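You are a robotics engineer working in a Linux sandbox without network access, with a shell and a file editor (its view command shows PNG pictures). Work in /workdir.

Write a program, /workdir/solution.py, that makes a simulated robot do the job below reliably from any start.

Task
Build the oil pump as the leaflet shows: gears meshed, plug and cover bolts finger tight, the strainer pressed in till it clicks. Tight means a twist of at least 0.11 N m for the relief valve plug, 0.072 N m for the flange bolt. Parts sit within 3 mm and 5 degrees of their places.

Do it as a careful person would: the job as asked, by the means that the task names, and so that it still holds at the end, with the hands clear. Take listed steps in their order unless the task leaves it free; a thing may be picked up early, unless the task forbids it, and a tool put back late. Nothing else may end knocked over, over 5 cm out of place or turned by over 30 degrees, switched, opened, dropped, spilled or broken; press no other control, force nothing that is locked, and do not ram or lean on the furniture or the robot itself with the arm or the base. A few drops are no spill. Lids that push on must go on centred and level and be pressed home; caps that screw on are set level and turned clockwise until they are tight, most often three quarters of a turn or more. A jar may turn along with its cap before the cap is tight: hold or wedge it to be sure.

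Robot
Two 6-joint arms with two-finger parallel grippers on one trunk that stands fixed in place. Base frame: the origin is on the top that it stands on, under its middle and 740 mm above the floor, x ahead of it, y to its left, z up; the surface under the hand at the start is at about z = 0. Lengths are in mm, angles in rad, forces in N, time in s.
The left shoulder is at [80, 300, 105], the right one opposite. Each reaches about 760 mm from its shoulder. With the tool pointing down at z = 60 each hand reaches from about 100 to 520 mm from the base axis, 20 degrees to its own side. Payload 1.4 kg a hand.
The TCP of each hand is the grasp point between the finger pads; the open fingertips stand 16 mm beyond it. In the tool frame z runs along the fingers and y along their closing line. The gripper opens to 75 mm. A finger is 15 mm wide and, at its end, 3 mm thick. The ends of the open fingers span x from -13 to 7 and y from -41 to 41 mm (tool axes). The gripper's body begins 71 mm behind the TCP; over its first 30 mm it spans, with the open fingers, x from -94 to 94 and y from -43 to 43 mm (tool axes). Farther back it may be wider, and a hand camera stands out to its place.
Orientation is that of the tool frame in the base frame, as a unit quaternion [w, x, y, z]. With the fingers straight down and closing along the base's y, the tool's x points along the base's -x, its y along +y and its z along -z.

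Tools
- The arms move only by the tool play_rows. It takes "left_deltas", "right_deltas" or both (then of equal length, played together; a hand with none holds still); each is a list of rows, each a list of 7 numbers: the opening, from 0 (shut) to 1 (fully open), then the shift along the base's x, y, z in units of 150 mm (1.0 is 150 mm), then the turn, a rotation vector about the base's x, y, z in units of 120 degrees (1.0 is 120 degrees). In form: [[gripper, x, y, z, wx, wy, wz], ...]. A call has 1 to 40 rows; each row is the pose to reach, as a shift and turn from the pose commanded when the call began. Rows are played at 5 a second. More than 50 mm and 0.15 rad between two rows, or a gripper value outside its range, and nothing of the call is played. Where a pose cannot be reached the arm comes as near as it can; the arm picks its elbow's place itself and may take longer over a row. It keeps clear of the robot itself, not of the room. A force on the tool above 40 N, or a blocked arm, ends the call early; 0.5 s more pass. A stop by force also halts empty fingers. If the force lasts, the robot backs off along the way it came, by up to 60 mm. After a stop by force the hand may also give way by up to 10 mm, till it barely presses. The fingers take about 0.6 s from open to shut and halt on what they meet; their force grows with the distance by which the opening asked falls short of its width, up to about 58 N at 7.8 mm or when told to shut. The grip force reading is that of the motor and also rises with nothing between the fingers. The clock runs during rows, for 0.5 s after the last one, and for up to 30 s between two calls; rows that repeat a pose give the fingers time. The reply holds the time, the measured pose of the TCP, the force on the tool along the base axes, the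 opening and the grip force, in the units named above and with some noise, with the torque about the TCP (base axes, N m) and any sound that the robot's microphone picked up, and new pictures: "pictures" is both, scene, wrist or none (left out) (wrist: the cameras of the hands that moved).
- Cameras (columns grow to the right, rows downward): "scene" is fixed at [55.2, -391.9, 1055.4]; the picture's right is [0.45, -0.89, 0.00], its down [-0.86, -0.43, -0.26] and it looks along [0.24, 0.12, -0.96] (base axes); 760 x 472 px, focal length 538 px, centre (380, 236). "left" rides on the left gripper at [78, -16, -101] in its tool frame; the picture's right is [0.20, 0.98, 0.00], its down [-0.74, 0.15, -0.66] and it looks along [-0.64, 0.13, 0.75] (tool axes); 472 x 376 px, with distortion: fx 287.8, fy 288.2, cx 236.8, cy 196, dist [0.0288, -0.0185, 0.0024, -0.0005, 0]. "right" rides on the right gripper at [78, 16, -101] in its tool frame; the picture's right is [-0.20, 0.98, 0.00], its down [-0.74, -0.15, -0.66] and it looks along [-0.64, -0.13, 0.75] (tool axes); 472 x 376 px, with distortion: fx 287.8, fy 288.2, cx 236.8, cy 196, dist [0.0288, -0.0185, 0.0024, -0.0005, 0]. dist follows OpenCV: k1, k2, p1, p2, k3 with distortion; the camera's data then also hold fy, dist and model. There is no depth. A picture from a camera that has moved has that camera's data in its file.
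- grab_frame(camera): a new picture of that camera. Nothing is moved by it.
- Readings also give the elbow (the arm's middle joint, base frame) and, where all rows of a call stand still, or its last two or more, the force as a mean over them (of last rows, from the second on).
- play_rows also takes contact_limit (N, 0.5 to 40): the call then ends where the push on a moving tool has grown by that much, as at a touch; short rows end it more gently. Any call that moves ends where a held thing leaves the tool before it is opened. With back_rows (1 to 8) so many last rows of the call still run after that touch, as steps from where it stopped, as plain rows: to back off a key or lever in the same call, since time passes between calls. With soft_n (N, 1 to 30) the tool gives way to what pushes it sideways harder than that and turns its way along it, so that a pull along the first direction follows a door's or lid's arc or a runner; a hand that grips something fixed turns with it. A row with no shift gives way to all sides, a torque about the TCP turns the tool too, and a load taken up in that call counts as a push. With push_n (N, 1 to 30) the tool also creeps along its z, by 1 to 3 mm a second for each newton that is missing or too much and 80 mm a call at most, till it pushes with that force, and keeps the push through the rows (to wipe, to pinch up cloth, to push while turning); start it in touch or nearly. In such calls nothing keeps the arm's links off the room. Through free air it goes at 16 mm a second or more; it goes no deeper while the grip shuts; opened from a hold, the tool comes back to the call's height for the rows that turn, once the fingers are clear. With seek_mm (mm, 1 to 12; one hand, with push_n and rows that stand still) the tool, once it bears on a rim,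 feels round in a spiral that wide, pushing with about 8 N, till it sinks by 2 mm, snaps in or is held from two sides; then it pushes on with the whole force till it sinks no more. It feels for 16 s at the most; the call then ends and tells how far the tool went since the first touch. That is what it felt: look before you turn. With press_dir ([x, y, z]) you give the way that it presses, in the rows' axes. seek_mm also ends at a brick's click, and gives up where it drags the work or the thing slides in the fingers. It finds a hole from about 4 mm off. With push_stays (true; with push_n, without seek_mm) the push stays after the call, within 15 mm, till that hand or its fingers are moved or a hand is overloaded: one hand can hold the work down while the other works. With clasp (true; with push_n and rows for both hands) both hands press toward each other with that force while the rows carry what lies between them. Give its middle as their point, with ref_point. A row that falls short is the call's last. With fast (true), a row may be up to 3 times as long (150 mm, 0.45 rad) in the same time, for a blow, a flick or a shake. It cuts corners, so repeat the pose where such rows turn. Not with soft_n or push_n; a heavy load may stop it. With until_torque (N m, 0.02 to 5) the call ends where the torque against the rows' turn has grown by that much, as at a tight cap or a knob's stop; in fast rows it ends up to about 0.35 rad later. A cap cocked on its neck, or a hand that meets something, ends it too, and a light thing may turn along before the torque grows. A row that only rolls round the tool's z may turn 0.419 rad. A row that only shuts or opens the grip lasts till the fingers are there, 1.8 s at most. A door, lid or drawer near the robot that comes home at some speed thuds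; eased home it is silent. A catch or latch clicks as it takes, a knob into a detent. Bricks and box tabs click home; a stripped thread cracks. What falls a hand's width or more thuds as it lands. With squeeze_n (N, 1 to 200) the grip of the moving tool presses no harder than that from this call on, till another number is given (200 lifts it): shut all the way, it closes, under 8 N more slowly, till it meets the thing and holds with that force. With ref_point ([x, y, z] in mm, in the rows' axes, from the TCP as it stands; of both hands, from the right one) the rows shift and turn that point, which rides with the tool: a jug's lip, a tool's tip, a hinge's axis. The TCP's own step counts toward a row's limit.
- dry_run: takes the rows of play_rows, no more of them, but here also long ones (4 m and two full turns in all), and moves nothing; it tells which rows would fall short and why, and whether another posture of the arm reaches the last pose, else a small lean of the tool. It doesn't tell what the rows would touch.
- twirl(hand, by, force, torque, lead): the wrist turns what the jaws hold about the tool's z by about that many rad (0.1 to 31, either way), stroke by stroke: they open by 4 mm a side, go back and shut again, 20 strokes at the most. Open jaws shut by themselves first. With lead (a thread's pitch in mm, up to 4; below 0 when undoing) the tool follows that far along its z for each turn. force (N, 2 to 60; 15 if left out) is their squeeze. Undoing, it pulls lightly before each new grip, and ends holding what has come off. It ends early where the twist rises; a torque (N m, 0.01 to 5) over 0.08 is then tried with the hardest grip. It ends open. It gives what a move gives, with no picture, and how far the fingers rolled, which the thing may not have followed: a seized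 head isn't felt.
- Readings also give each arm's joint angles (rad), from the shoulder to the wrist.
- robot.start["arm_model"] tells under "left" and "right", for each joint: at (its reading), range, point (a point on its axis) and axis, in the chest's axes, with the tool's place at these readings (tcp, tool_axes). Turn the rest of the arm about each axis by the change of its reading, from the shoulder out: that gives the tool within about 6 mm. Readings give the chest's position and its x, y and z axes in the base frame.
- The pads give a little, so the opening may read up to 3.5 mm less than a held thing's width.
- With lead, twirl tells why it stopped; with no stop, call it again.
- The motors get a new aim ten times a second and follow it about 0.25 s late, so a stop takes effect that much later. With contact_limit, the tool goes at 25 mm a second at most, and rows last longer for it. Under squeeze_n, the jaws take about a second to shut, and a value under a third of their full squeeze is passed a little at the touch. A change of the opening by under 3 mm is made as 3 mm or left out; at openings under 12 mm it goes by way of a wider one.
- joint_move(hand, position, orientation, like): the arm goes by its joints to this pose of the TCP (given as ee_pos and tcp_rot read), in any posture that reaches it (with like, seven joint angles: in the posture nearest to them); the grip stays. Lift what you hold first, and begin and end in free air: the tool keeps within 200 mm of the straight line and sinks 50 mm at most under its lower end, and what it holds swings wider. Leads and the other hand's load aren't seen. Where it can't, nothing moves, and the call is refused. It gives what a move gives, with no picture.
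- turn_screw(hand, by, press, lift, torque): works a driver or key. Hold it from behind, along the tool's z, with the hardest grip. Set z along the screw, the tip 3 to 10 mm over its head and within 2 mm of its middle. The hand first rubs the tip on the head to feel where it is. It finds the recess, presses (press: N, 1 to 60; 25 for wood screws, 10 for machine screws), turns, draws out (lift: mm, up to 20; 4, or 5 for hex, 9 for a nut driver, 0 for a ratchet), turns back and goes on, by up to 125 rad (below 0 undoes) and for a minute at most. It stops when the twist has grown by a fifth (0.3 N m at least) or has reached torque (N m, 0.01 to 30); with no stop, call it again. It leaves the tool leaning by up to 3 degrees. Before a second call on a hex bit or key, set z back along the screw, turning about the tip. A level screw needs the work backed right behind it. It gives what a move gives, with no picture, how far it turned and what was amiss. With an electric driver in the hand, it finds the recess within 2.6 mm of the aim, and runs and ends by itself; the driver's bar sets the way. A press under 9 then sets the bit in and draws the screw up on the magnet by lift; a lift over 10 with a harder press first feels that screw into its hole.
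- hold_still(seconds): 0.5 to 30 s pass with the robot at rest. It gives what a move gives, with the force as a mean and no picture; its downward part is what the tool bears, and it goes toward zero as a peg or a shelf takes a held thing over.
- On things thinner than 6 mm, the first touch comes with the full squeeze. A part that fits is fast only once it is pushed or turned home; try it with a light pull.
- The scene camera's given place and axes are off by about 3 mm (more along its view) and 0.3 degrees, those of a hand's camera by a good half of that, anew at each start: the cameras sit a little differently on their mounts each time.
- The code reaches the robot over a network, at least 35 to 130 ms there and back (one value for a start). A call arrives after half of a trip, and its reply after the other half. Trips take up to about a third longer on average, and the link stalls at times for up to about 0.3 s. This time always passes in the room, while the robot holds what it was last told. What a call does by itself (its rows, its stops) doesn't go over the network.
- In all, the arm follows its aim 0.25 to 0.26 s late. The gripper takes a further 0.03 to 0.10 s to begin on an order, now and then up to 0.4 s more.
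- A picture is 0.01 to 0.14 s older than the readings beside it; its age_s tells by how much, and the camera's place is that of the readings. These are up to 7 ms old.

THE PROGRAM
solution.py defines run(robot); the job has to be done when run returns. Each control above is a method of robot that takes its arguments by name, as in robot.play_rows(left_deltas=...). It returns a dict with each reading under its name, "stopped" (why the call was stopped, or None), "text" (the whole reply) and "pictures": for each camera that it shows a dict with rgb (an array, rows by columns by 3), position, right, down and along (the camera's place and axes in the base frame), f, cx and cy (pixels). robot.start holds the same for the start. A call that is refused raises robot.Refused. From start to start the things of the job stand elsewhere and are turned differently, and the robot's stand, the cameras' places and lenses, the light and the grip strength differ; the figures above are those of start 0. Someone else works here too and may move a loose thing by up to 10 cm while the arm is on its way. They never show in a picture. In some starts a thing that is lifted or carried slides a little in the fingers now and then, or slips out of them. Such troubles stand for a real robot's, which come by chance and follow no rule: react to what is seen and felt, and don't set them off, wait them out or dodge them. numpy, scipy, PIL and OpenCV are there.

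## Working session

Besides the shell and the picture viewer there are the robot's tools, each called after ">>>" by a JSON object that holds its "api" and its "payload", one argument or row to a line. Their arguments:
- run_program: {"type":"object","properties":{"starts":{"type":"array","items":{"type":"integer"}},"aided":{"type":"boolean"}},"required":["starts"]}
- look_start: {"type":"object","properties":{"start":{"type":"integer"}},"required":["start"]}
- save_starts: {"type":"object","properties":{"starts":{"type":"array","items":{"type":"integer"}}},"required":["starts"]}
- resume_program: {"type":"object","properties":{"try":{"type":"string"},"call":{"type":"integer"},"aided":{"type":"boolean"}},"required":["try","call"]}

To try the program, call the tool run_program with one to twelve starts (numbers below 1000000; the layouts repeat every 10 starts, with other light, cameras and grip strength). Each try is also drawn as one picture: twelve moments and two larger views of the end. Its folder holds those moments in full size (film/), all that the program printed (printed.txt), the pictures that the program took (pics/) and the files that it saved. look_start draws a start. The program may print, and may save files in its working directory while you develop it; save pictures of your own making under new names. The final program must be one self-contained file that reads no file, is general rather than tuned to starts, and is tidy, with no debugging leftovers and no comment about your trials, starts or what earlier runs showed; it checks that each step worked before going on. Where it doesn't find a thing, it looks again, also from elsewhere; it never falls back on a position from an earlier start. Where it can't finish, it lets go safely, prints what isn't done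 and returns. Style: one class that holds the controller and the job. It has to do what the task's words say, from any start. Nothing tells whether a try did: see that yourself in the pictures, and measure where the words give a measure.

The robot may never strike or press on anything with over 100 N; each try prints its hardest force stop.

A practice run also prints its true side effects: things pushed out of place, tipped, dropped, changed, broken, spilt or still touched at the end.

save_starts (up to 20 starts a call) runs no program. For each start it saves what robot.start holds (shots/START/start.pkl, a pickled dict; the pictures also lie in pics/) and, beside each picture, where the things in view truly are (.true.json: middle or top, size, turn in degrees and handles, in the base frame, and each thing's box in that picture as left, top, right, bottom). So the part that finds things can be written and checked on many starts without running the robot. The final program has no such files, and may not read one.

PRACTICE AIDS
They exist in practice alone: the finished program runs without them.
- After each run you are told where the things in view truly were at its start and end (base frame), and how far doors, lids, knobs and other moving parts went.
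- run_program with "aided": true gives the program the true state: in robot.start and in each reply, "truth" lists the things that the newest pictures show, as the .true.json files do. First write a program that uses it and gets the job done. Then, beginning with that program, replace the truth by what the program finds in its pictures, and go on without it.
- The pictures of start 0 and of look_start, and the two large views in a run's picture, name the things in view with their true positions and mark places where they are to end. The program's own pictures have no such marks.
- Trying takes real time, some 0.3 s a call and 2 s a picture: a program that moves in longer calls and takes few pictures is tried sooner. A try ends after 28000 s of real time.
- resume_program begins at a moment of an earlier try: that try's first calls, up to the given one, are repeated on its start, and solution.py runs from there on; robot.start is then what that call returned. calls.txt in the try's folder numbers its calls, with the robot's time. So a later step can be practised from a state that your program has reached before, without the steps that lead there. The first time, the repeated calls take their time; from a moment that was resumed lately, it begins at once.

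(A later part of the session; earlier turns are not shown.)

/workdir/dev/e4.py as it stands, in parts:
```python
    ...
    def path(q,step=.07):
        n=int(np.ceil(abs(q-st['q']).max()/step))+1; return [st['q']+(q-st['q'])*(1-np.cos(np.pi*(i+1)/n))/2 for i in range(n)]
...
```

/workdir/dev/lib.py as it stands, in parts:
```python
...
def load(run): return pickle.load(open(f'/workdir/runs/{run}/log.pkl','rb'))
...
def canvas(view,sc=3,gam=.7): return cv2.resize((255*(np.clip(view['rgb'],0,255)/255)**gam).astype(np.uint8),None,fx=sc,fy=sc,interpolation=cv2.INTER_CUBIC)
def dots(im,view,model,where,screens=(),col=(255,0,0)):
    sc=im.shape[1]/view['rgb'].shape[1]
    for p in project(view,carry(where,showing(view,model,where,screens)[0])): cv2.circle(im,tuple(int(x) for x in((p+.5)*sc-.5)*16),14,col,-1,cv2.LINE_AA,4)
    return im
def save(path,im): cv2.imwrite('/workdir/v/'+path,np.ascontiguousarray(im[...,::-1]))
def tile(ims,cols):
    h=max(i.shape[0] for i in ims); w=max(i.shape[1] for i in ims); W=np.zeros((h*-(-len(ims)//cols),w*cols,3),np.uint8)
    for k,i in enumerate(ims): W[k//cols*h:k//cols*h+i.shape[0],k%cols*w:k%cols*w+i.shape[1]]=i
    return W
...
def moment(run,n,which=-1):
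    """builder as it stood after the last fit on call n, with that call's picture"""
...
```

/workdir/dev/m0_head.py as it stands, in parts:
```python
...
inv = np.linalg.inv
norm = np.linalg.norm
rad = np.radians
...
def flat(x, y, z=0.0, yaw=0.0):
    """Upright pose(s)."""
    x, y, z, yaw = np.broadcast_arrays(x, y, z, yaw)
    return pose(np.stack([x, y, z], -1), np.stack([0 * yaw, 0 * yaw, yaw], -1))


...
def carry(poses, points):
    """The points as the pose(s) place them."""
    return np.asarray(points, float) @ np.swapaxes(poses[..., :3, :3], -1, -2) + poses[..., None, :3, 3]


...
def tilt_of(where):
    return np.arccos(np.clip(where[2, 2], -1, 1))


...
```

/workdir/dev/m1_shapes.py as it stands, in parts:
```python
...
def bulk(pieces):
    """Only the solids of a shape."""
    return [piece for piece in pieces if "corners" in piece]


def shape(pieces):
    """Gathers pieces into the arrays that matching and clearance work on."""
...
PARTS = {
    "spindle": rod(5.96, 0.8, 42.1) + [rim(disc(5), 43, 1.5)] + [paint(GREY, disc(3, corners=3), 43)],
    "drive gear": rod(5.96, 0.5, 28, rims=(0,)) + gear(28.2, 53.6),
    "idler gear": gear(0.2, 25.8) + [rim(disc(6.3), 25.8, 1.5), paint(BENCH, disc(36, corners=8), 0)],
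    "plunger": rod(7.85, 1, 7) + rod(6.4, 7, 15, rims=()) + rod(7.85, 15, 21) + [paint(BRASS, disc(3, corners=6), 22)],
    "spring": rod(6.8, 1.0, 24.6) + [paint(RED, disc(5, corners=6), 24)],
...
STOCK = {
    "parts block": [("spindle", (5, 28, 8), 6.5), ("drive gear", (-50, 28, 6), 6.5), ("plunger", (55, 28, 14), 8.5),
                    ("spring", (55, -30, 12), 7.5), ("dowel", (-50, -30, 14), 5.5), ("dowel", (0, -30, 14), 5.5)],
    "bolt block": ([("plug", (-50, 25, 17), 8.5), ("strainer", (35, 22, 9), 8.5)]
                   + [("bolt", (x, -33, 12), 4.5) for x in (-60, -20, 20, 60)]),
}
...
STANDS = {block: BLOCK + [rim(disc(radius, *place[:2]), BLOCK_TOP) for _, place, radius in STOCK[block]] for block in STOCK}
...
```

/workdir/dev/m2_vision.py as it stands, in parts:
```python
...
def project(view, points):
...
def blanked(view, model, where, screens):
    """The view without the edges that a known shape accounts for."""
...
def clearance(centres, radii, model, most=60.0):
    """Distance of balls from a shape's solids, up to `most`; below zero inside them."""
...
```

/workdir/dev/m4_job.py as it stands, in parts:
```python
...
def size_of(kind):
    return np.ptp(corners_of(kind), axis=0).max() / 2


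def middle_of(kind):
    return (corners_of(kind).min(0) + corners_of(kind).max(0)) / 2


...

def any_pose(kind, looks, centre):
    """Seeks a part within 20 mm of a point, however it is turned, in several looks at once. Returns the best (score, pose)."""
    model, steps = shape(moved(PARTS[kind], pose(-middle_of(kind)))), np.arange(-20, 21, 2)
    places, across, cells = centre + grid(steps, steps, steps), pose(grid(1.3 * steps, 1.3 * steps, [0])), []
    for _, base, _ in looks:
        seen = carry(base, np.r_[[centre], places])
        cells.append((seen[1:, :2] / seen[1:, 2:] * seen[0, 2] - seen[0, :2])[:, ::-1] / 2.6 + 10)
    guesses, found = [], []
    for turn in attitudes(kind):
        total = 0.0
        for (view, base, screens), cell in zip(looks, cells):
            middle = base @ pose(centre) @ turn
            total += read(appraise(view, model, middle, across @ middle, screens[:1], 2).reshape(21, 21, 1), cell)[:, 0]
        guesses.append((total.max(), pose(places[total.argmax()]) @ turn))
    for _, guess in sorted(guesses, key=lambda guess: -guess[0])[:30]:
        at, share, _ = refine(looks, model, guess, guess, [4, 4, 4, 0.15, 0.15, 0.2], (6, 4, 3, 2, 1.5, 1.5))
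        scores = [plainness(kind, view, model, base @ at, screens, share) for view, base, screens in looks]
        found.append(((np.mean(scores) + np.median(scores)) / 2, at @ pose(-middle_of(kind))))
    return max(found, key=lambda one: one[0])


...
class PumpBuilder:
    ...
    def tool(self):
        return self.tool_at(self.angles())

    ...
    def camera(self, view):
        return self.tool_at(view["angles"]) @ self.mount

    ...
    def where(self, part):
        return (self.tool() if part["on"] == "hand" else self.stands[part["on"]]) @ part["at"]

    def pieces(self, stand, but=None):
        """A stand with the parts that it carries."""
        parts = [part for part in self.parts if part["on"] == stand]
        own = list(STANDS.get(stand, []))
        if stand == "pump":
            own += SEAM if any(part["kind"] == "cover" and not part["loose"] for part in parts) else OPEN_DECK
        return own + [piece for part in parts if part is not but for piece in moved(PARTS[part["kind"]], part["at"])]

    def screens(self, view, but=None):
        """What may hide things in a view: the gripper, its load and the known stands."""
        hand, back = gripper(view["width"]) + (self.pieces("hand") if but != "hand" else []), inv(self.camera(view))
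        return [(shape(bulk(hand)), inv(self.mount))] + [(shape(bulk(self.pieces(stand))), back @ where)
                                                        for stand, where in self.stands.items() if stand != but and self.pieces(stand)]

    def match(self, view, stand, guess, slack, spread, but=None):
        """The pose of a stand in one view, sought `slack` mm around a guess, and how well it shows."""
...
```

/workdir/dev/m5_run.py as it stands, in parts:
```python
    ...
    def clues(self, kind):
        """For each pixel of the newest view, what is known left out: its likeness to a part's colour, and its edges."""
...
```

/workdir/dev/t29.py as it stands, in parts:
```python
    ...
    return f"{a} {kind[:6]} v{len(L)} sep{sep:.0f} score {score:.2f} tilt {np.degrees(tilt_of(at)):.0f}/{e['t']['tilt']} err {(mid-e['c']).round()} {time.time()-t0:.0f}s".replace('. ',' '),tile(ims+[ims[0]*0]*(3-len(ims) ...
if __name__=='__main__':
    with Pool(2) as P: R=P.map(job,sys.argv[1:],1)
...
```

View /workdir/v/a.png

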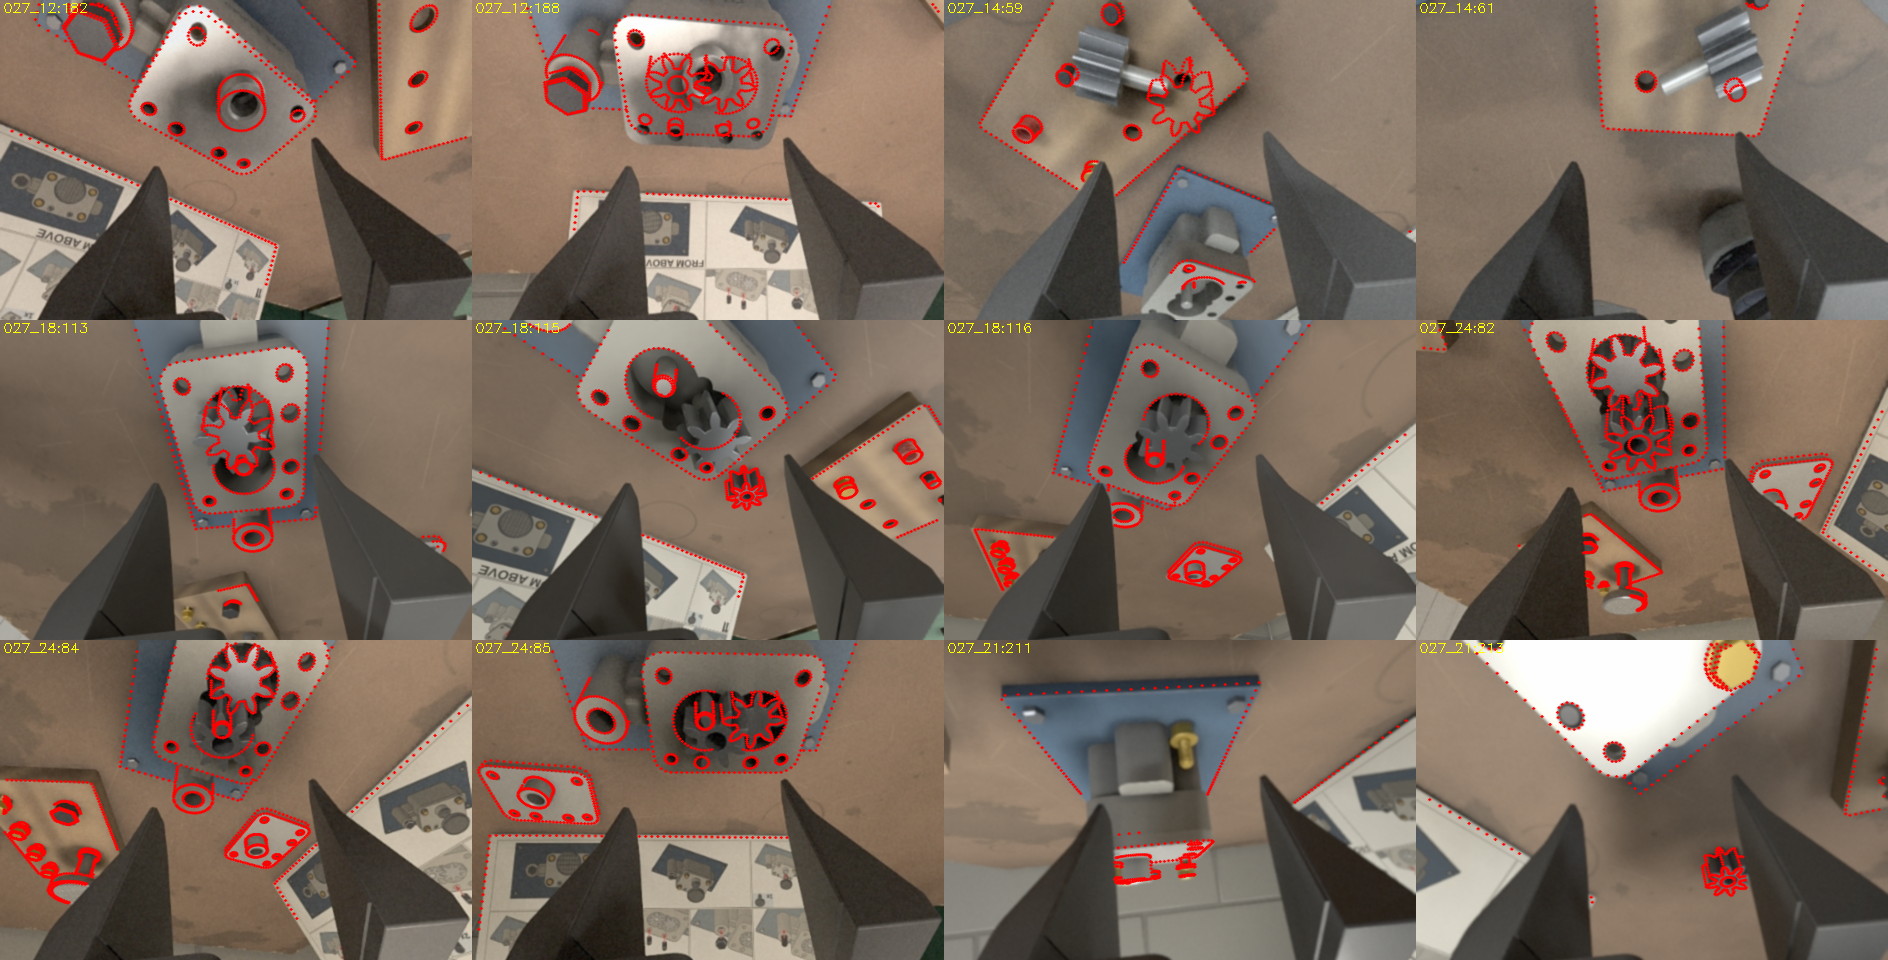

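```bash
cd /workdir/dev; cat m2_vision.py
```

```text
# ---------------------------------------------------------------- matching shapes to pictures

def develop(picture, white=None):
    """A picture with its lens, its colours and a field of its edges' directions."""
    rgb = cv2.GaussianBlur(picture["rgb"].astype(np.float32), (0, 0), 0.7)
    logs = np.log(cv2.GaussianBlur(rgb, (0, 0), 0.7) + 1)
    colours = logs[..., [0, 2]] - logs[..., [1, 1]]
    if white is None:
        white = np.median(colours[225:265, 365:400], axis=(0, 1))
    return {"rgb": rgb, "colours": colours - white, "white": white, "field": edge_field(rgb), "blurred": {},
            "focal": np.array([picture["f"], picture.get("fy", picture["f"])]),
            "centre": np.array([picture["cx"], picture["cy"]]), "dist": picture.get("dist", np.zeros(5))}


def contrast(step, around):
    """Size of a step in red, green and blue against the light around it, a change of hue counting more."""
    step = step / (around + 12)
    grey = step.mean(-1, keepdims=True)
    return grey + 2.2 * (step - grey)


def edge_field(rgb):
    """Twice the direction of the edge normals as a vector, of length near 1 at clear edges."""
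    gx, gy = (contrast(cv2.Sobel(rgb, cv2.CV_32F, a, 1 - a) / 8, rgb) for a in (1, 0))
    field = np.dstack([(gx * gx - gy * gy).sum(-1), 2 * (gx * gy).sum(-1)])
    return field / ((gx * gx + gy * gy).sum(-1, keepdims=True) + 0.06 ** 2)


def project(view, points):
    xy = points[..., :2] / np.maximum(points[..., 2:], 1.0)
    x, y = np.moveaxis(np.clip(xy, -1.3, 1.3), -1, 0)
    k1, k2, p1, p2 = view["dist"][:4]
    r2 = x * x + y * y
    radial = r2 * (k1 + k2 * r2)
    bent = np.stack([x * radial + 2 * p1 * x * y + p2 * (r2 + 2 * x * x),
                     y * radial + p1 * (r2 + 2 * y * y) + 2 * p2 * x * y], -1)
    return (xy + bent) * view["focal"] + view["centre"]


def in_picture(view, pixels, margin=3):
    size = np.array(view["rgb"].shape[1::-1])
    return ((pixels > margin) & (pixels < size - 1 - margin)).all(-1)


def read(image, pixels):
    """Interpolated values of a many-channel image."""
    at = [pixels[..., 1], pixels[..., 0]]
    return np.stack([map_coordinates(image[..., k], at, order=1, mode="nearest") for k in range(image.shape[2])], -1)


def hidden(points, model, where, grow):
    """Which points (camera axes) lie behind the solids of a shape, these grown by a margin."""
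    if not len(model["faces"]):
        return np.zeros(len(points), bool)
    back = inv(where)
    start = carry(back, points)
    normals, offsets = model["faces"][:, :3].T, model["faces"][:, 3] - grow
    height = start @ normals + offsets
    slope = (back[:3, 3] - start) @ normals + 1e-9
    crossing = -height / slope
    enter = np.maximum.reduceat(np.where(slope < 0, crossing, 0), model["firsts"], axis=1)
    leave = np.minimum.reduceat(np.where(slope > 0, crossing, 1), model["firsts"], axis=1)
    return (enter < leave).any(1)


def unhidden(view, screens):
    """A mask of the pixels that show none of the screens."""
    mask = np.ones(view["rgb"].shape[:2], np.float32)
    for model, where in screens:
        for corners in model["solids"]:
            placed = carry(where, corners)
            cv2.fillConvexPoly(mask, cv2.convexHull(project(view, placed).astype(np.int32)), float(placed[:, 2].max() < 0))
    return cv2.erode(mask, np.ones((5, 5)))


def showing(view, model, where, screens):
    """The edge points of a shape that the camera sees past the shape itself and past the screens."""
    points, along = [model["points"]], [model["along"]]
    for (low, high), radius in model["sides"]:
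        axis = (high - low) / norm(high - low)
        toward = inv(where)[:3, 3] - low
        toward -= axis * (toward @ axis)
        near = min(radius / norm(toward), 1.0)
        toward /= norm(toward)
        for side in (1, -1):
            out = radius * (near * toward + side * np.sqrt(1 - near ** 2) * np.cross(axis, toward))
            line = stroke([low + out, high + out], 1.5 if radius < 12 else 3, 2)
            points.append(line["points"])
            along.append(line["along"])
    points, along = np.concatenate(points), np.concatenate(along)
    placed = carry(where, points)
    keep = np.flatnonzero(in_picture(view, project(view, placed)) & (placed[:, 2] > 20))
    for screen, at, grow in [(model, where, -0.35)] + [(screen, at, 0.6) for screen, at in screens]:
        keep = keep[~hidden(placed[keep], screen, at, grow)]
    cells = np.round(placed[keep, :2] / placed[keep, 2:] * max(where[2, 3], 100) / 1.3) @ [1, 1e4]
    keep = keep[np.sort(np.unique(cells, return_index=True)[1])]
    return points[keep], along[keep]


def edge_normals(view, where, points, along):
    pixels = project(view, carry(where, points))
    step = project(view, carry(where, points + 0.1 * along)) - pixels
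    return pixels, step[..., ::-1] * [-1, 1] / (norm(step, axis=-1, keepdims=True) + 1e-9)


def agreement(field, normals):
    nx, ny = normals[..., 0], normals[..., 1]
    return field[..., 0] * (nx * nx - ny * ny) + field[..., 1] * 2 * nx * ny


def blanked(view, model, where, screens):
    """The view without the edges that a known shape accounts for."""
    field = view["field"].copy()
    for pixel, (nx, ny) in zip(*edge_normals(view, where, *showing(view, model, where, screens))):
        ends = [np.round(16 * (pixel + side * np.array([-ny, nx]))).astype(int).tolist() for side in (-2.5, 2.5)]
        cv2.line(field, *ends, (-0.4 * (nx * nx - ny * ny), -0.8 * nx * ny), 3, shift=4)
    return dict(view, field=field, blurred={})


def likeness(colours, wanted):
    spread = 0.075 + 0.25 * norm(np.asarray(wanted) - BENCH, axis=-1)
    return np.exp(-0.5 * (norm(colours - wanted, axis=-1) / spread) ** 2)


def stands_out(view, model, where, colour):
    """How much more of a colour a shape's image has than the pixels round it, from -1 to 1."""
    inside = 1 - unhidden(view, [(model, where)])
    around = cv2.dilate(inside, np.ones((7, 7))) > inside
    inside = cv2.erode(inside, np.ones((7, 7))) > 0
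    if not inside.any() or not around.any():
        return 0.0
    own, ground = (np.median(view["colours"][mask], axis=0) for mask in (inside, around))
    toward = colour - ground
    return np.clip((own - ground) @ toward / (0.6 * max(norm(toward), norm(np.subtract(colour, BENCH))) ** 2), -1, 1)


def rate(view, model, where, poses, screens, blur=1.0):
    """How well a shape's edges agree with the picture at each of many poses near a given one."""
    points, along = showing(view, model, where, screens)
    if len(points) < 8:
        return np.zeros(len(poses))
    some = slice(None, None, 1 + len(points) // 260)
    field = view["blurred"].get(blur)
    if field is None:
        field = view["blurred"][blur] = cv2.GaussianBlur(view["field"], (0, 0), blur)
    scores = []
    for batch in np.array_split(poses, 1 + len(poses) // 500):
        pixels, normals = edge_normals(view, batch, points[some], along[some])
        scores.append((agreement(read(field, pixels), normals) * in_picture(view, pixels)).mean(1))
    return np.concatenate(scores)


def appraise(view, model, where, poses, screens, blur):
    """Like rate, but also counts how well the view's tint suits the shape."""
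    tint = read(view["tint"], project(view, carry(poses, model["inside"]))).mean((1, 2))
    return rate(view, model, where, poses, screens, blur) * np.sqrt(blur) + 0.5 * tint


def nearest_edges(view, pixels, normals, reach):
    """For each point, the distance along its normal to the likeliest edge, and that edge's weight."""
    steps = np.arange(-reach - 1, reach + 1.1, 0.5)
    line = pixels[:, None] + steps[:, None] * normals[:, None]
    beside = 0.6 * normals[:, None, ::-1] * [-1, 1]
    profile = (read(view["rgb"], line + beside) + read(view["rgb"], line - beside)) / 2
    slope = profile[:, 2:] - profile[:, :-2]
    size = norm(contrast(slope, profile.mean(1, keepdims=True)), axis=-1)
    before, peak, after = size[:, :-2], size[:, 1:-1], size[:, 2:]
    steps = steps[2:-2]
    facing = np.clip(0.4 + agreement(read(view["field"], line[:, 2:-2]), normals[:, None]), 0, 1)
    weight = facing * peak ** 2 / (peak ** 2 + 0.07 ** 2) * ((peak >= before) & (peak > after))
    best = np.arange(len(pixels)), np.argmax(weight * peak ** 0.3 * np.exp(-1.2 * (steps / reach) ** 2), axis=1)
    finer = 0.25 * (before - after)[best] / np.minimum((before - 2 * peak + after)[best], -1e-9)
    return steps[best[1]] + np.clip(finer, -0.5, 0.5), weight[best]


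def refine(looks, model, where, prior, spread, reaches=(4, 3, 2, 1.5, 1.5)):
    """Fits a shape's pose to the edges in some looks: each a view, the place of the pose's axes in it, and its screens.

    The pose is held to `prior` with the standard deviations `spread`, in the prior's own axes.
    Returns the pose, the share of the edge points that found an edge, and their number.
    """
    def measure(view, base, screens):
        points, along = showing(view, model, base @ prior @ nudge(six), screens)
        pixels, normals = edge_normals(view, base @ prior @ nudge(six + probes), points, along)
        return (((pixels[1:] - pixels[0]) * normals[0]).sum(-1).T / probes[1:].sum(1),
                *nearest_edges(view, pixels[0], normals[0], reach))

    six, spread = twist(inv(prior) @ where), np.asarray(spread, float)
    probes = np.r_[np.zeros((1, 6)), np.diag([1e-2] * 3 + [1e-4] * 3)]
    for reach in reaches:
        slopes, gaps, weights = map(np.concatenate, zip(*(measure(*look) for look in looks)))
        if len(gaps) < 8:
            return where, 0.0, 0
        step = np.zeros(6)
        for _ in range(4):
            trust = weights / (1 + ((gaps - slopes @ step) / (0.3 * reach)) ** 2) / 0.6 ** 2
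            step = np.linalg.solve(slopes.T * trust @ slopes + np.diag(spread ** -2),
                                   slopes.T * trust @ gaps - six / spread ** 2)
        six = six + step
    share = np.mean(np.minimum(2 * weights, 1) * (abs(gaps - slopes @ step) < 0.8))
    return prior @ nudge(six), share, len(gaps)


def sweep(views, model, centre, reach, cell, turns):
    """Seeks a shape standing on the bench anywhere within `reach` of `centre`.

    Each view brings its camera's pose and a mask of the pixels that count.
    Returns the best few (score, pose), best first.
    """
    size = norm(np.r_[model["points"], model["spots"]][:, :2], axis=1).max()
    half, pad = int(reach / cell), int(size / cell) + 2
    axis = np.arange(-half - pad, half + pad + 1) * cell
    ground = np.stack(np.meshgrid(centre[0] + axis, centre[1] + axis), -1)
    levels, maps = {}, {}

    def seen_at(z):
        if z not in levels:
            field, colours, weight = 0.0, 0.0, 1e-3
            for view in views:
                points = carry(inv(view["camera"]), np.dstack([ground, np.full(ground.shape[:2], z)]))
                pixels = project(view, points).astype(np.float32)
                rgb, tint, free = (cv2.remap(view[key], pixels, None, cv2.INTER_LINEAR)
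                                   for key in ("rgb", "colours", "free"))
                near = cv2.erode(free, np.ones((3, 3)))[..., None] * (300 / np.maximum(points[..., 2:], 100)) ** 2
                field, colours, weight = field + near * edge_field(rgb), colours + near * tint, weight + near
            levels[z] = cv2.GaussianBlur(field / weight, (0, 0), 0.8), colours / weight, weight[..., 0] > 0.01
        return levels[z]

    def response(z, kind):
        if (z, kind) not in maps:
            field, colours, known = seen_at(z)
            if isinstance(kind, tuple):
                value = likeness(colours, kind) - 0.3
            else:
                value = agreement(field, np.array([-np.sin(kind * np.pi / 8), np.cos(kind * np.pi / 8)]))
            maps[z, kind] = (value * known).astype(np.float32)
        return maps[z, kind]

    lying = np.flatnonzero(abs(model["along"][:, 2]) < 0.1)
    lying = lying[~hidden(model["points"][lying] - [0, 0, 1e4], model, pose([0, 0, -1e4]), -0.35)]
    lying = lying[::1 + len(lying) // 170]
    places = np.r_[model["points"][lying], model["spots"]]
    weights = np.r_[np.full(len(lying), 1 / len(lying)), np.full(len(model["spots"]), 0.6 / len(model["spots"]))]
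    heights = 4.0 * np.round(places[:, 2] / 4)
    best = np.full((2 * half + 1,) * 2, -1.0, np.float32)
    best_turn = np.zeros(best.shape)
    for turn in turns:
        cells = np.round(carry(flat(0, 0, 0, turn), places)[:, :2] / cell).astype(int) + pad
        ways = np.round((np.arctan2(*model["along"][lying, 1::-1].T) + turn) * 8 / np.pi).astype(int) % 8
        score = np.zeros_like(best)
        for (i, j), z, kind, weight in zip(cells, heights, list(ways) + list(map(tuple, model["colours"])), weights):
            cv2.scaleAdd(response(z, kind)[j:j + len(best), i:i + len(best)], weight, score, score)
        best_turn[score > best] = turn
        best = np.maximum(best, score)
    found = []
    for _ in range(4):
        j, i = np.unravel_index(best.argmax(), best.shape)
        found.append((float(best[j, i]), flat(*ground[j + pad, i + pad], 0, best_turn[j, i])))
        cv2.circle(best, (int(i), int(j)), int(20 / cell), -1.0, -1)
    return found


def clearance(centres, radii, model, most=60.0):
    """Distance of balls from a shape's solids, up to `most`; below zero inside them."""
    corners, radii = np.concatenate(model["solids"]), np.broadcast_to(radii, centres.shape[:-1])
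    near = (np.maximum(corners.min(0) - centres, centres - corners.max(0)).max(-1) - radii < most)
    faces, gaps = model["faces"].astype(np.float32), np.full(near.shape, most)
    if near.any():
        batches = np.array_split(centres[near].astype(np.float32), 1 + near.sum() // 4000)
        found = [np.maximum.reduceat(batch @ faces[:, :3].T + faces[:, 3], model["firsts"], axis=1).min(1) for batch in batches]
        gaps[near] = np.minimum(np.concatenate(found) - radii[near], most)
    return gaps
```

```bash
cd /workdir/dev; cat > t31.py <<'EOF'
# dataset of pin_down episodes from a run: looks + truth
from lib import *
import re, sys
TN = {'drive gear': 'drive', 'bolt': 'flange','idler gear':'idler gear','spindle':'spindle'}
D=[]
for d in sorted(glob.glob(f'/workdir/runs/{sys.argv[1]}_start*')):
    run=os.path.basename(d); st,log=load(run); kind=None
    for l in open(d+'/notes.txt'):
        m=re.match(r'\[(\d+)\|\d+\] (\S+) ?(.*)',l)
        if not m: continue
        n=int(m[1])
        if m[2]=='=====': kind=m[3]
        if m[2]!='pinned': continue
        ns=[k for k in range(1,n+1) if log[k-1][2].get('pictures')][-3:]
        j=moment(run,n); c=carry(j.tool(),[(10,0,75)])[0]
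        stand=min((s for s in('pump',*STOCK) if s in j.stands),key=lambda s:clearance(carry(inv(j.stands[s]),[c]),0,shape(bulk(STANDS[s])),500.)[0])
        off=j.stands['pump']@inv(flat(364.3,-152,0,rad(-45)))
        T=[t for k in ns for t in log[k-1][2].get('truth',[]) if TN.get(kind,kind) in t['name']]
        homes=[j.where(p)[:3,3] for p in j.parts if p['kind']==kind and p['on'] in('pump',*STOCK) and not p['loose']]
        T=[t for t in T if all(norm(carry(off,[t['centre']])[0][:2]-h[:2])>6 for h in homes)]
        t=min(T,key=lambda t:norm(carry(off,[t['centre']])[0]-c),default=None)
        tc=t and carry(inv(j.stands[stand])@off,[t['centre']])[0]; c=carry(inv(j.stands[stand]),[c])[0]
        D.append(dict(run=run,ns=ns,kind=kind,stand=stand,c=c,tc=tc,tilt=t and t['tilt'],score=float(m[3].split()[0])))
pickle.dump(D,open(f'/tmp/pins{sys.argv[1]}.pkl','wb'))
near=[(i,e) for i,e in enumerate(D) if e['tc'] is not None and abs(e['tc']-e['c']).max()<40]
print(len(D),len(near))
for i,e in near: print(i,e['run'][9:],e['ns'][-1],e['kind'],e['stand'][:5],(e['tc']-e['c']).round().astype(int),'t',e['tilt'],e['score'])
print('far:',' '.join(f"{i}:{e['kind'][:3]}{e['score']}" for i,e in enumerate(D) if i not in dict(near)))
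EOF
python3 t31.py 027
```

```text
79 47
0 12 106 plug bolt  [1 1 2] t 0 1.11
1 12 138 dowel parts [ 3  5 -3] t 63 1.1
2 14 32 spindle pump [ 6  4 -1] t 22 0.82
3 14 62 drive gear parts [ 14 -29  -2] t 90 0.6
4 16 32 spindle pump [4 9 1] t 29 0.65
5 16 67 drive gear pump [2 2 9] t 12 0.72
6 16 159 dowel parts [-1  1 -4] t 0 1.26
7 16 186 dowel parts [16  0 -1] t 90 1.21
9 17 93 bolt pump [-4 -4  0] t 73 0.93
10 17 141 bolt pump [ 4 -2 -6] t 43 1.07
11 18 32 spindle pump [-2 -1  2] t 90 0.84
12 18 50 spindle pump [-1  3  0] t 90 0.84
13 18 116 drive gear pump [3 1 6] t 10 0.28
23 21 214 bolt pump [0 2 2] t 180 0.91
24 21 222 bolt pump [ 0  6 -2] t 180 0.73
26 21 239 bolt pump [-2  2 -1] t 180 0.51
27 21 247 bolt pump [-1  5 -2] t 180 0.51
29 21 272 bolt pump [-1  4  0] t 180 0.54
30 21 279 bolt pump [-1  6 -2] t 180 0.51
31 21 287 bolt pump [ 1  4 -2] t 180 0.53
33 21 313 bolt pump [-1  7 -2] t 180 0.51
34 21 319 bolt pump [ 0  4 -1] t 180 0.5
36 21 345 bolt pump [-2  4 -1] t 180 0.53
37 21 368 strainer bolt  [0 2 5] t 71 0.84
40 22 44 spindle parts [-1  1  0] t 0 1.15
41 22 138 spring pump [-12   0   5] t 0 1.15
42 22 197 dowel pump [ 0 -8 -4] t 18 0.57
43 24 32 spindle pump [-2  9  1] t 21 0.64
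44 24 85 idler gear pump [-8 -6  0] t 2 0.41
47 24 100 idler gear pump [-16   1  -9] t 2 0.31
48 24 105 idler gear pump [-23   4  -7] t 2 0.34
49 24 110 idler gear pump [-3 -4 -3] t 2 0.41
50 24 115 idler gear pump [ -8  22 -12] t 2 0.3
53 24 141 idler gear pump [-38   1   4] t 2 0.28
57 24 187 idler gear pump [-3  2  4] t 0 0.34
59 24 201 idler gear pump [-4 -1  1] t 0 0.34
61 24 224 idler gear pump [-5 13  1] t 0 0.36
65 24 244 idler gear pump [-3 -1  0] t 0 0.36
67 24 264 idler gear pump [-2 -1  3] t 0 0.35
68 26 30 spindle parts [  1 -16 -11] t 90 1.0
69 26 84 drive gear parts [3 0 0] t 90 1.16
71 26 191 spring pump [-5  1  0] t 0 1.15
72 26 239 dowel parts [5 0 0] t 0 1.19
74 28 80 plunger pump [ 0  5 -1] t 28 0.91
76 28 264 plug pump [4 2 6] t 0 0.84
77 28 295 dowel pump [ 2  2 -4] t 66 0.64
78 28 342 dowel parts [-2 -3  2] t 0 1.24
far: 8:bol0.29 14:dri0.2 15:dri0.18 16:dri0.34 17:dri0.41 18:dri0.21 19:dri0.09 20:dri0.56 21:bol0.51 22:bol0.17 25:bol0.17 28:bol0.18 32:bol0.16 35:bol0.16 38:spi0.37 39:spi0.28 45:idl0.3 46:idl0.3 51:idl0.58 52:idl0.26 54:idl0.23 55:idl0.62 56:idl0.31 58:idl0.3 60:idl0.3 62:idl0.25 63:idl0.31 64:idl0.32 66:idl0.29 70:spr0.27 73:dow0.27 75:spr0.29
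```

```bash
cd /workdir/dev; cat > t32.py <<'EOF'
# replay any_pose on pin episodes:  t32.py RUN idx...
from lib import *
import sys, time
from multiprocessing import Pool
D=pickle.load(open(f'/tmp/pins{sys.argv[1]}.pkl','rb'))
def looks_of(e):
    L=[]; kind,stand=e['kind'],e['stand']
    for n in e['ns']:
        j=moment(e['run'],n); j.note=lambda *w:0
        for p in j.parts:
            if p['kind']==kind and p['loose']: p['on']=None
        j.stands.pop(kind,0)
        l=j.look_of(kind,stand) if hasattr(j,'look_of') else None
        if l is None:
            base=inv(j.camera(j.view))@j.stands[stand]; v=blanked(j.view,shape(j.pieces(stand)),base,j.screens(j.view,stand))
            l=(dict(v,tint=j.clues(kind)[...,:1]),base,j.screens(v))
        L.append(l)
    return L,j
def show(i,e,L,at):
    kind=e['kind']; ims=[]; M=shape(PARTS[kind]); H=int(size_of(kind)*1.8+16)
    for (v,b,s),n in zip(L,e['ns']):
        sc=200/(2*H); im=dots(canvas(v,sc,.55),v,M,b@at,s,(0,255,0)); x,y=(np.clip(project(v,carry(b@at,[middle_of(kind)]))[0],H,[471-H,375-H])*sc).astype(int)
        im=np.ascontiguousarray(im[max(y-100,0):y+100,max(x-100,0):x+100]); cv2.putText(im,f'{i}:{n}',(3,12),0,.45,(255,255,0)); ims.append(im)
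    return tile(ims,3)
def job(a):
    e=D[int(a)]; L,j=looks_of(e); kind=e['kind']; t0=time.time()
    score,at=j.any_pose(kind,e['stand'],L,e['c']) if hasattr(j,'any_pose') else any_pose(kind,L,e['c'])
    mid=carry(at,[middle_of(kind)])[0]; pickle.dump((e,at),open(f'/tmp/p{sys.argv[1]}_{a}.pkl','wb'))
    err=(mid-e['tc']).round().astype(int) if e['tc'] is not None else '-'
    return f"{a} {kind[:6]} {score:.2f} (was {e['score']}) tilt {np.degrees(tilt_of(at)):.0f}/{e['tilt']} err {err} {time.time()-t0:.0f}s",show(a,e,L,at)
if __name__=='__main__':
    with Pool(2) as P: R=P.map(job,sys.argv[2:],1)
    print('\n'.join(r[0] for r in R)); save('a.png',tile([r[1] for r in R],3))
EOF
python3 t32.py 027 3 5 13 44 49 57 20 51 55 26 21 42
```

```text
3 drive  0.64 (was 0.6) tilt 128/90 err [-3  8  2] 107s
5 drive  0.72 (was 0.72) tilt 12/12 err [0 0 0] 107s
13 drive  0.29 (was 0.28) tilt 106/10 err [-13   2  -7] 93s
44 idler  0.43 (was 0.41) tilt 87/2 err [ 7 -1 18] 48s
49 idler  0.42 (was 0.41) tilt 91/2 err [ 7  2 15] 46s
57 idler  0.38 (was 0.34) tilt 92/0 err [-14 -22 -21] 45s
20 drive  0.54 (was 0.56) tilt 93/10 err [-45  10 -22] 90s
51 idler  0.60 (was 0.58) tilt 77/2 err [ 81   1 -46] 44s
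55 idler  0.66 (was 0.62) tilt 90/0 err [120 -14 -57] 44s
26 bolt 0.52 (was 0.51) tilt 177/180 err [0 0 0] 56s
21 bolt 0.50 (was 0.51) tilt 148/73 err [ -2 -71  75] 56s
42 dowel 0.57 (was 0.57) tilt 20/18 err [ 0  1 -1] 4s
```

View /workdir/v/a.png

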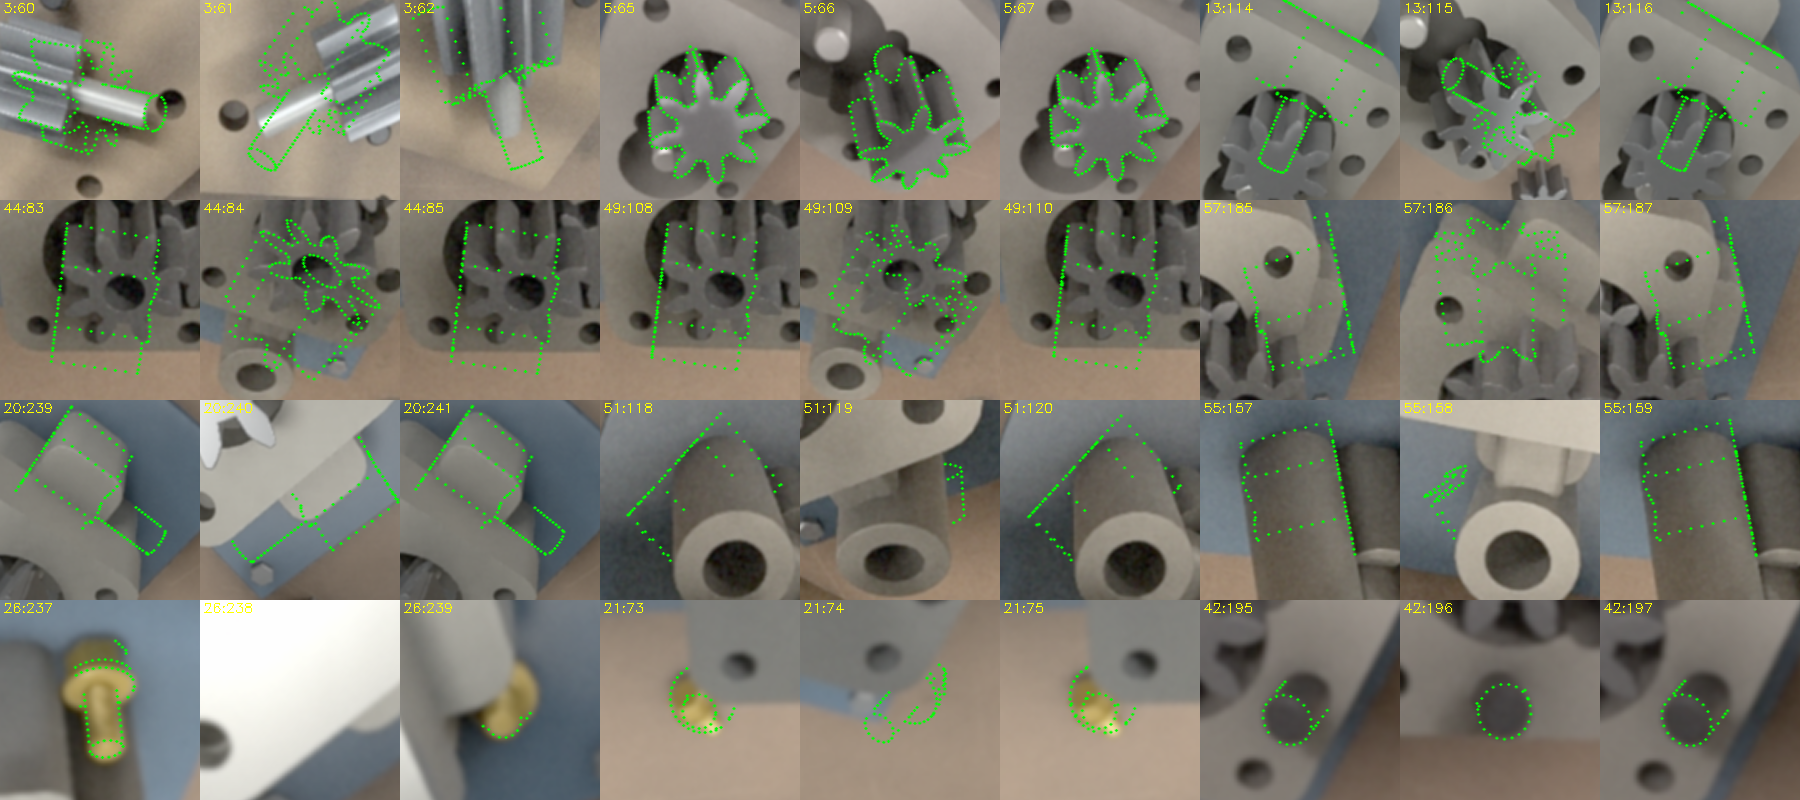

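```bash
cd /workdir/dev; cat m1_shapes.py | cut -c1-190
```

```text
# ---------------------------------------------------------------- shapes

# Colours as log(red / green), log(blue / green), the grey of the fingers being zero.
GREY, BENCH, WOOD = (-0.04, 0.02), (0.14, -0.13), (0.18, -0.32)
BLUE, BRASS, RED = (-0.34, 0.27), (0.22, -0.85), (0.9, 0.0)


def disc(radius, x=0.0, y=0.0, corners=32, phase=0.0):
    angles = phase + np.arange(corners) * 2 * np.pi / corners
    return np.c_[x + radius * np.cos(angles), y + radius * np.sin(angles)]


def slab(x0, x1, y0, y1, corner=0.0):
    centres = [(x1 - corner, y1 - corner), (x0 + corner, y1 - corner),
               (x0 + corner, y0 + corner), (x1 - corner, y0 + corner)]
    steps = np.linspace(0, 1, 6) if corner else [0]
    return np.array([(x + corner * np.cos((k + s) * np.pi / 2), y + corner * np.sin((k + s) * np.pi / 2))
                     for k, (x, y) in enumerate(centres) for s in steps])


def hull(corners):
    """A convex solid that hides things and is kept clear of."""
    return {"corners": np.asarray(corners, float), "faces": np.unique(ConvexHull(corners).equations.round(4), axis=0)}


def stroke(path, spacing, least=1):
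    """A visible edge along a path, as points with their directions."""
    path = np.asarray(path, float)
    steps = np.diff(path, axis=0)
    lengths = norm(steps, axis=1)
    ends = np.r_[0, np.cumsum(lengths)]
    count = max(least, int(round(ends[-1] / spacing)))
    at = (np.arange(count) + 0.5) * ends[-1] / count
    leg = np.searchsorted(ends, at) - 1
    along = steps[leg] / lengths[leg, None]
    return {"points": path[leg] + along * (at - ends[leg])[:, None], "along": along}


def level(outline, z):
    return np.c_[outline, np.full(len(outline), float(z))]


def rim(outline, z, spacing=2.0):
    return stroke(level(np.r_[outline, outline[:1]], z), spacing, 16)


def prism(outline, low, high):
    return hull(np.r_[level(outline, low), level(outline, high)])


def rod(radius, low, high, x=0.0, y=0.0, rims=(0, 1)):
    """A cylinder: its solid, its sides and those of its two rims that show."""
    return ([prism(disc(radius, x, y, 16), low, high), {"side": np.array([[x, y, low], [x, y, high]]), "radius": radius}]
            + [rim(disc(radius, x, y), (low, high)[k], 1.5) for k in rims])


def nut(flats, low, high, bevel):
    outline, top = (disc(across / np.sqrt(3), corners=6) for across in (flats, flats - 2 * bevel))
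    return [prism(outline, low, high - bevel), rim(outline, low, 1.5), rim(outline, high - bevel, 1.5), rim(top, high, 1.5)]


def paint(colour, places, z):
    return {"spots": level(np.array(places, float), z), "colour": colour}


def moved(pieces, where):
    """The pieces of a shape, put at a pose."""
    out = [dict(piece) for piece in pieces]
    for piece in out:
        for key in piece.keys() & {"corners", "points", "side", "spots"}:
            piece[key] = carry(where, piece[key])
        if "along" in piece:
            piece["along"] = piece["along"] @ where[:3, :3].T
        if "faces" in piece:
            piece["faces"] = piece["faces"] @ inv(where)
    return out


def bulk(pieces):
    """Only the solids of a shape."""
    return [piece for piece in pieces if "corners" in piece]


def shape(pieces):
    """Gathers pieces into the arrays that matching and clearance work on."""
    def pile(rows, *size):
        return np.concatenate([np.zeros((0,) + size)] + list(rows))

    solids = [p["faces"] for p in bulk(pieces)]
    painted = [p for p in pieces if "spots" in p]
    return {"points": pile((p["points"] for p in pieces if "points" in p), 3),
            "along": pile((p["along"] for p in pieces if "points" in p), 3),
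            "sides": [(p["side"], p["radius"]) for p in pieces if "side" in p],
            "spots": pile((p["spots"] for p in painted), 3),
            "colours": pile((np.tile(p["colour"], (len(p["spots"]), 1)) for p in painted), 2),
            "inside": pile((0.7 * p["corners"][::4] + 0.3 * p["corners"].mean(0) for p in bulk(pieces)), 3),
            "solids": [p["corners"] for p in bulk(pieces)], "faces": pile(solids, 4),
            "firsts": np.cumsum([0] + [len(faces) for faces in solids])[:-1]}


PITCH = 2 * np.pi / 8
TOOTH = [(10.9, 2.5), (14.0, 2.86), (16.2, 2.63), (18.0, 1.9), (20.1, 0.78)]


def gear(low, high):
    """Eight teeth, the first of them along x."""
    flank = np.array(TOOTH)
    tooth = np.r_[flank * [1, -1], flank[::-1]]
    teeth = [carry(flat(0, 0, 0, k * PITCH), level(tooth, 0))[:, :2] for k in range(8)]
    tips = [outline[4:6].mean(0) for outline in teeth]
    return ([prism(outline, low, high) for outline in teeth]
            + [prism(disc(11.1, corners=16), low, high), rim(np.concatenate(teeth), high, 1.6),
               rim(np.concatenate(teeth), low, 2.4), paint(GREY, disc(9, corners=8), high)]
            + [stroke([(*tip, low + 2), (*tip, high - 2)], 3) for tip in tips])


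BOLT_HOLES = [(40, 28), (-40, -28), (40, -28), (-40, 28)]
DOWEL_HOLES = [(-18, 31), (18, 31)]
DRIVE_AXIS, IDLER_AXIS, TOWER, BOSS = (-16.17, 0), (16.17, 0), (82, 0), (0, -16)
FLOOR, DECK, LID, BOSS_TOP, BLOCK_TOP = 46.0, 72.0, 8.2, 26.0, 22.0
FLANGE = slab(-52, 52, -40, 40, 12.3)

# Each part has its origin in the middle of its underside.
PARTS = {
    "spindle": rod(5.96, 0.8, 42.1) + [rim(disc(5), 43, 1.5)] + [paint(GREY, disc(3, corners=3), 43)],
    "drive gear": rod(5.96, 0.5, 28, rims=(0,)) + gear(28.2, 53.6),
    "idler gear": gear(0.2, 25.8) + [rim(disc(6.3), 25.8, 1.5), paint(BENCH, disc(36, corners=8), 0)],
    "plunger": rod(7.85, 1, 7) + rod(6.4, 7, 15, rims=()) + rod(7.85, 15, 21) + [paint(BRASS, disc(3, corners=6), 22)],
    "spring": rod(6.8, 1.0, 24.6) + [paint(RED, disc(5, corners=6), 24)],
    "plug": rod(7.9, 0.4, 8, rims=(0,)) + nut(22.1, 8.5, 20, 0.9) + [paint(GREY, disc(5, corners=3), 20)],
    "dowel": rod(5, 0.9, 19.4) + [paint(GREY, disc(1.5, corners=2), 20)],
    "cover": ([prism(FLANGE, 0, LID), rim(FLANGE, LID, 4), rim(FLANGE, 0.2, 6), rim(disc(8.1, *BOSS), BOSS_TOP - 1.0),
               paint(GREY, slab(-28, 28, -28, 14, 14)[::2], LID), paint(BENCH, slab(-68, 68, -56, 56, 40)[::2], 0)]
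              + rod(13.7, LID, BOSS_TOP - 0.4, *BOSS)
              + [rim(disc(4.4, *at), LID) for at in BOLT_HOLES] + [rim(disc(5.2, *at), LID) for at in DOWEL_HOLES]),
    "bolt": (rod(3.9, 0.4, 16, rims=(0,)) + rod(8.25, 16.3, 18.4) + nut(13.1, 18.4, 26, 0.7)
             + [paint(BRASS, disc(3, corners=4), 25)]),
    "strainer": (rod(8, 0.5, 13.7, rims=(0,)) + rod(11.7, 13.7, 18.2) + rod(8, 18.2, 49, rims=(1,)) + rod(28.7, 60, 70, rims=(1,))
                 + [hull(np.r_[level(disc(8.2, corners=16), 49), level(disc(28.7, corners=16), 60)]),
                    rim(disc(25.6), 70, 3), rim(disc(28.7), 60, 3), paint(GREY, disc(18, corners=8), 70)]),
}

PLATE = slab(-94.9, 124.4, -64.6, 64.6)
BODY = ([prism(PLATE, 0, 7.8), rim(PLATE, 7.8, 6), prism(slab(-54, 54, -42, 42, 12), 8, FLOOR),
         prism(slab(-73, -50, -19, 19), 8, 48), prism(slab(50, 70, -15, 15), 8, 60),
         rim(disc(8.3, *TOWER), 71.6), paint(BLUE, slab(-84, 114, -55, 55, 10)[::2], 8),
         paint(GREY, disc(12, *TOWER, 4), DECK)]
        + [prism(slab(*wall), FLOOR, DECK) for wall in
           ((-44, 44, 20, 40), (-44, 44, -40, -20), (37, 52, -32, 32), (-52, -37, -32, 32))]
        + rod(15.85, 32, 71.6, *TOWER, rims=(1,)))
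OPEN_DECK = ([rim(FLANGE, DECK, 4), paint(GREY, slab(-45, 45, -33, 33, 25)[::2], DECK)]
             + [stroke(level(disc(20.43, corners=40, phase=np.pi)[8:33] * [side, 1] + [side * 16.17, 0], DECK), 2.5)
                for side in (1, -1)]
             + [rim(disc(4.21, *at), DECK) for at in BOLT_HOLES] + [rim(disc(5.1, *at), DECK) for at in DOWEL_HOLES])
# The seam under the cover hardly shows, so this band hides it.
SEAM = [prism(slab(-52.8, 52.8, -40.8, 40.8, 12.5), DECK - 1, DECK + 1)]

BLOCK_OUTLINE = slab(-85, 85, -58, 58, 4)
BLOCK = [prism(BLOCK_OUTLINE, 0, BLOCK_TOP), rim(BLOCK_OUTLINE, BLOCK_TOP, 4),
         paint(WOOD, grid((-75, -25, 28, 75), (-49, 0, 49)), BLOCK_TOP)]
# What stands in each block: the part, its place and the radius of its hole.
STOCK = {
    "parts block": [("spindle", (5, 28, 8), 6.5), ("drive gear", (-50, 28, 6), 6.5), ("plunger", (55, 28, 14), 8.5),
                    ("spring", (55, -30, 12), 7.5), ("dowel", (-50, -30, 14), 5.5), ("dowel", (0, -30, 14), 5.5)],
    "bolt block": ([("plug", (-50, 25, 17), 8.5), ("strainer", (35, 22, 9), 8.5)]
                   + [("bolt", (x, -33, 12), 4.5) for x in (-60, -20, 20, 60)]),
}

SHEET = np.array([(-210, -96, 0), (210, -96, 0), (210, 56, 265), (-210, 56, 265)])
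LEAFLET = [hull(np.r_[SHEET, [(-210, 96, 0), (210, 96, 0)]]), stroke(np.r_[SHEET, SHEET[:1]], 8),
           paint(BENCH, [(-230, -96), (230, -96)], 0)]

STANDS = {block: BLOCK + [rim(disc(radius, *place[:2]), BLOCK_TOP) for _, place, radius in STOCK[block]] for block in STOCK}
STANDS.update(pump=BODY, leaflet=LEAFLET)
MAST = [prism(disc(55, corners=12), 0, 60), prism(disc(35, corners=12), 60, 600)]

# One finger in tool axes, its pad at y = 0: for each z, its back edge and its thickness.
FINGER = np.array([(16, -2, 2.0), (12.5, -7.5, 2.7), (6, -13, 4.0), (0, -16, 5.3), (-8, -19, 6.7),
                   (-34, -42, 17.0), (-52, -66, 25.0), (-72, -90, 25.0)])
FRONT = 6.8


def gripper(width):
    """The fingers at an opening, and the rails behind them."""
    pieces = [prism(slab(-94, 16, -48, 48), -100, -64), prism(slab(-20, 20, -width / 2 - 28, 36 - width / 2), -80, -58)]
    for side in (1, -1):
        cuts = [[(x, side * (width / 2 + y), z) for x in (FRONT, back) for y in (0, thick)] for z, back, thick in FINGER]
        corners = np.array(cuts)
        pieces += [hull(corners[:5].reshape(-1, 3)), hull(corners[4:].reshape(-1, 3)),
                   stroke(corners[:6, 1], 1.5), stroke(corners[:5, 2], 2), stroke(corners[0, :2], 1, 4)]
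    return pieces


def hand_balls():
    """Balls that stand for the shut hand when its clearance is reckoned: centre, radius and the share of the opening."""
    depths = np.r_[16, 13, 10, 6, 0:-73:-8]
    backs, thicks = (np.interp(-depths, -FINGER[:, 0], FINGER[:, k]) for k in (1, 2))
    fingers = [(x, side * y, z, max(0, -z / 12), side / 2) for z, back, thick in zip(depths, backs, thicks)
               for x in np.linspace(back, FRONT, 4) for y in (0, thick) for side in (1, -1)]
    body = grid(np.linspace(-78, 0, 4), np.linspace(-35, 35, 4), [-84], [26], [0])
    heel = [(-84, side * y, -58, 14, side / 2) for y in (5, 28) for side in (1, -1)]
    camera = grid([25, 50, 78], [16], [-102], [22], [0])
    return np.r_[fingers, body, heel, camera]


HAND = hand_balls()
```

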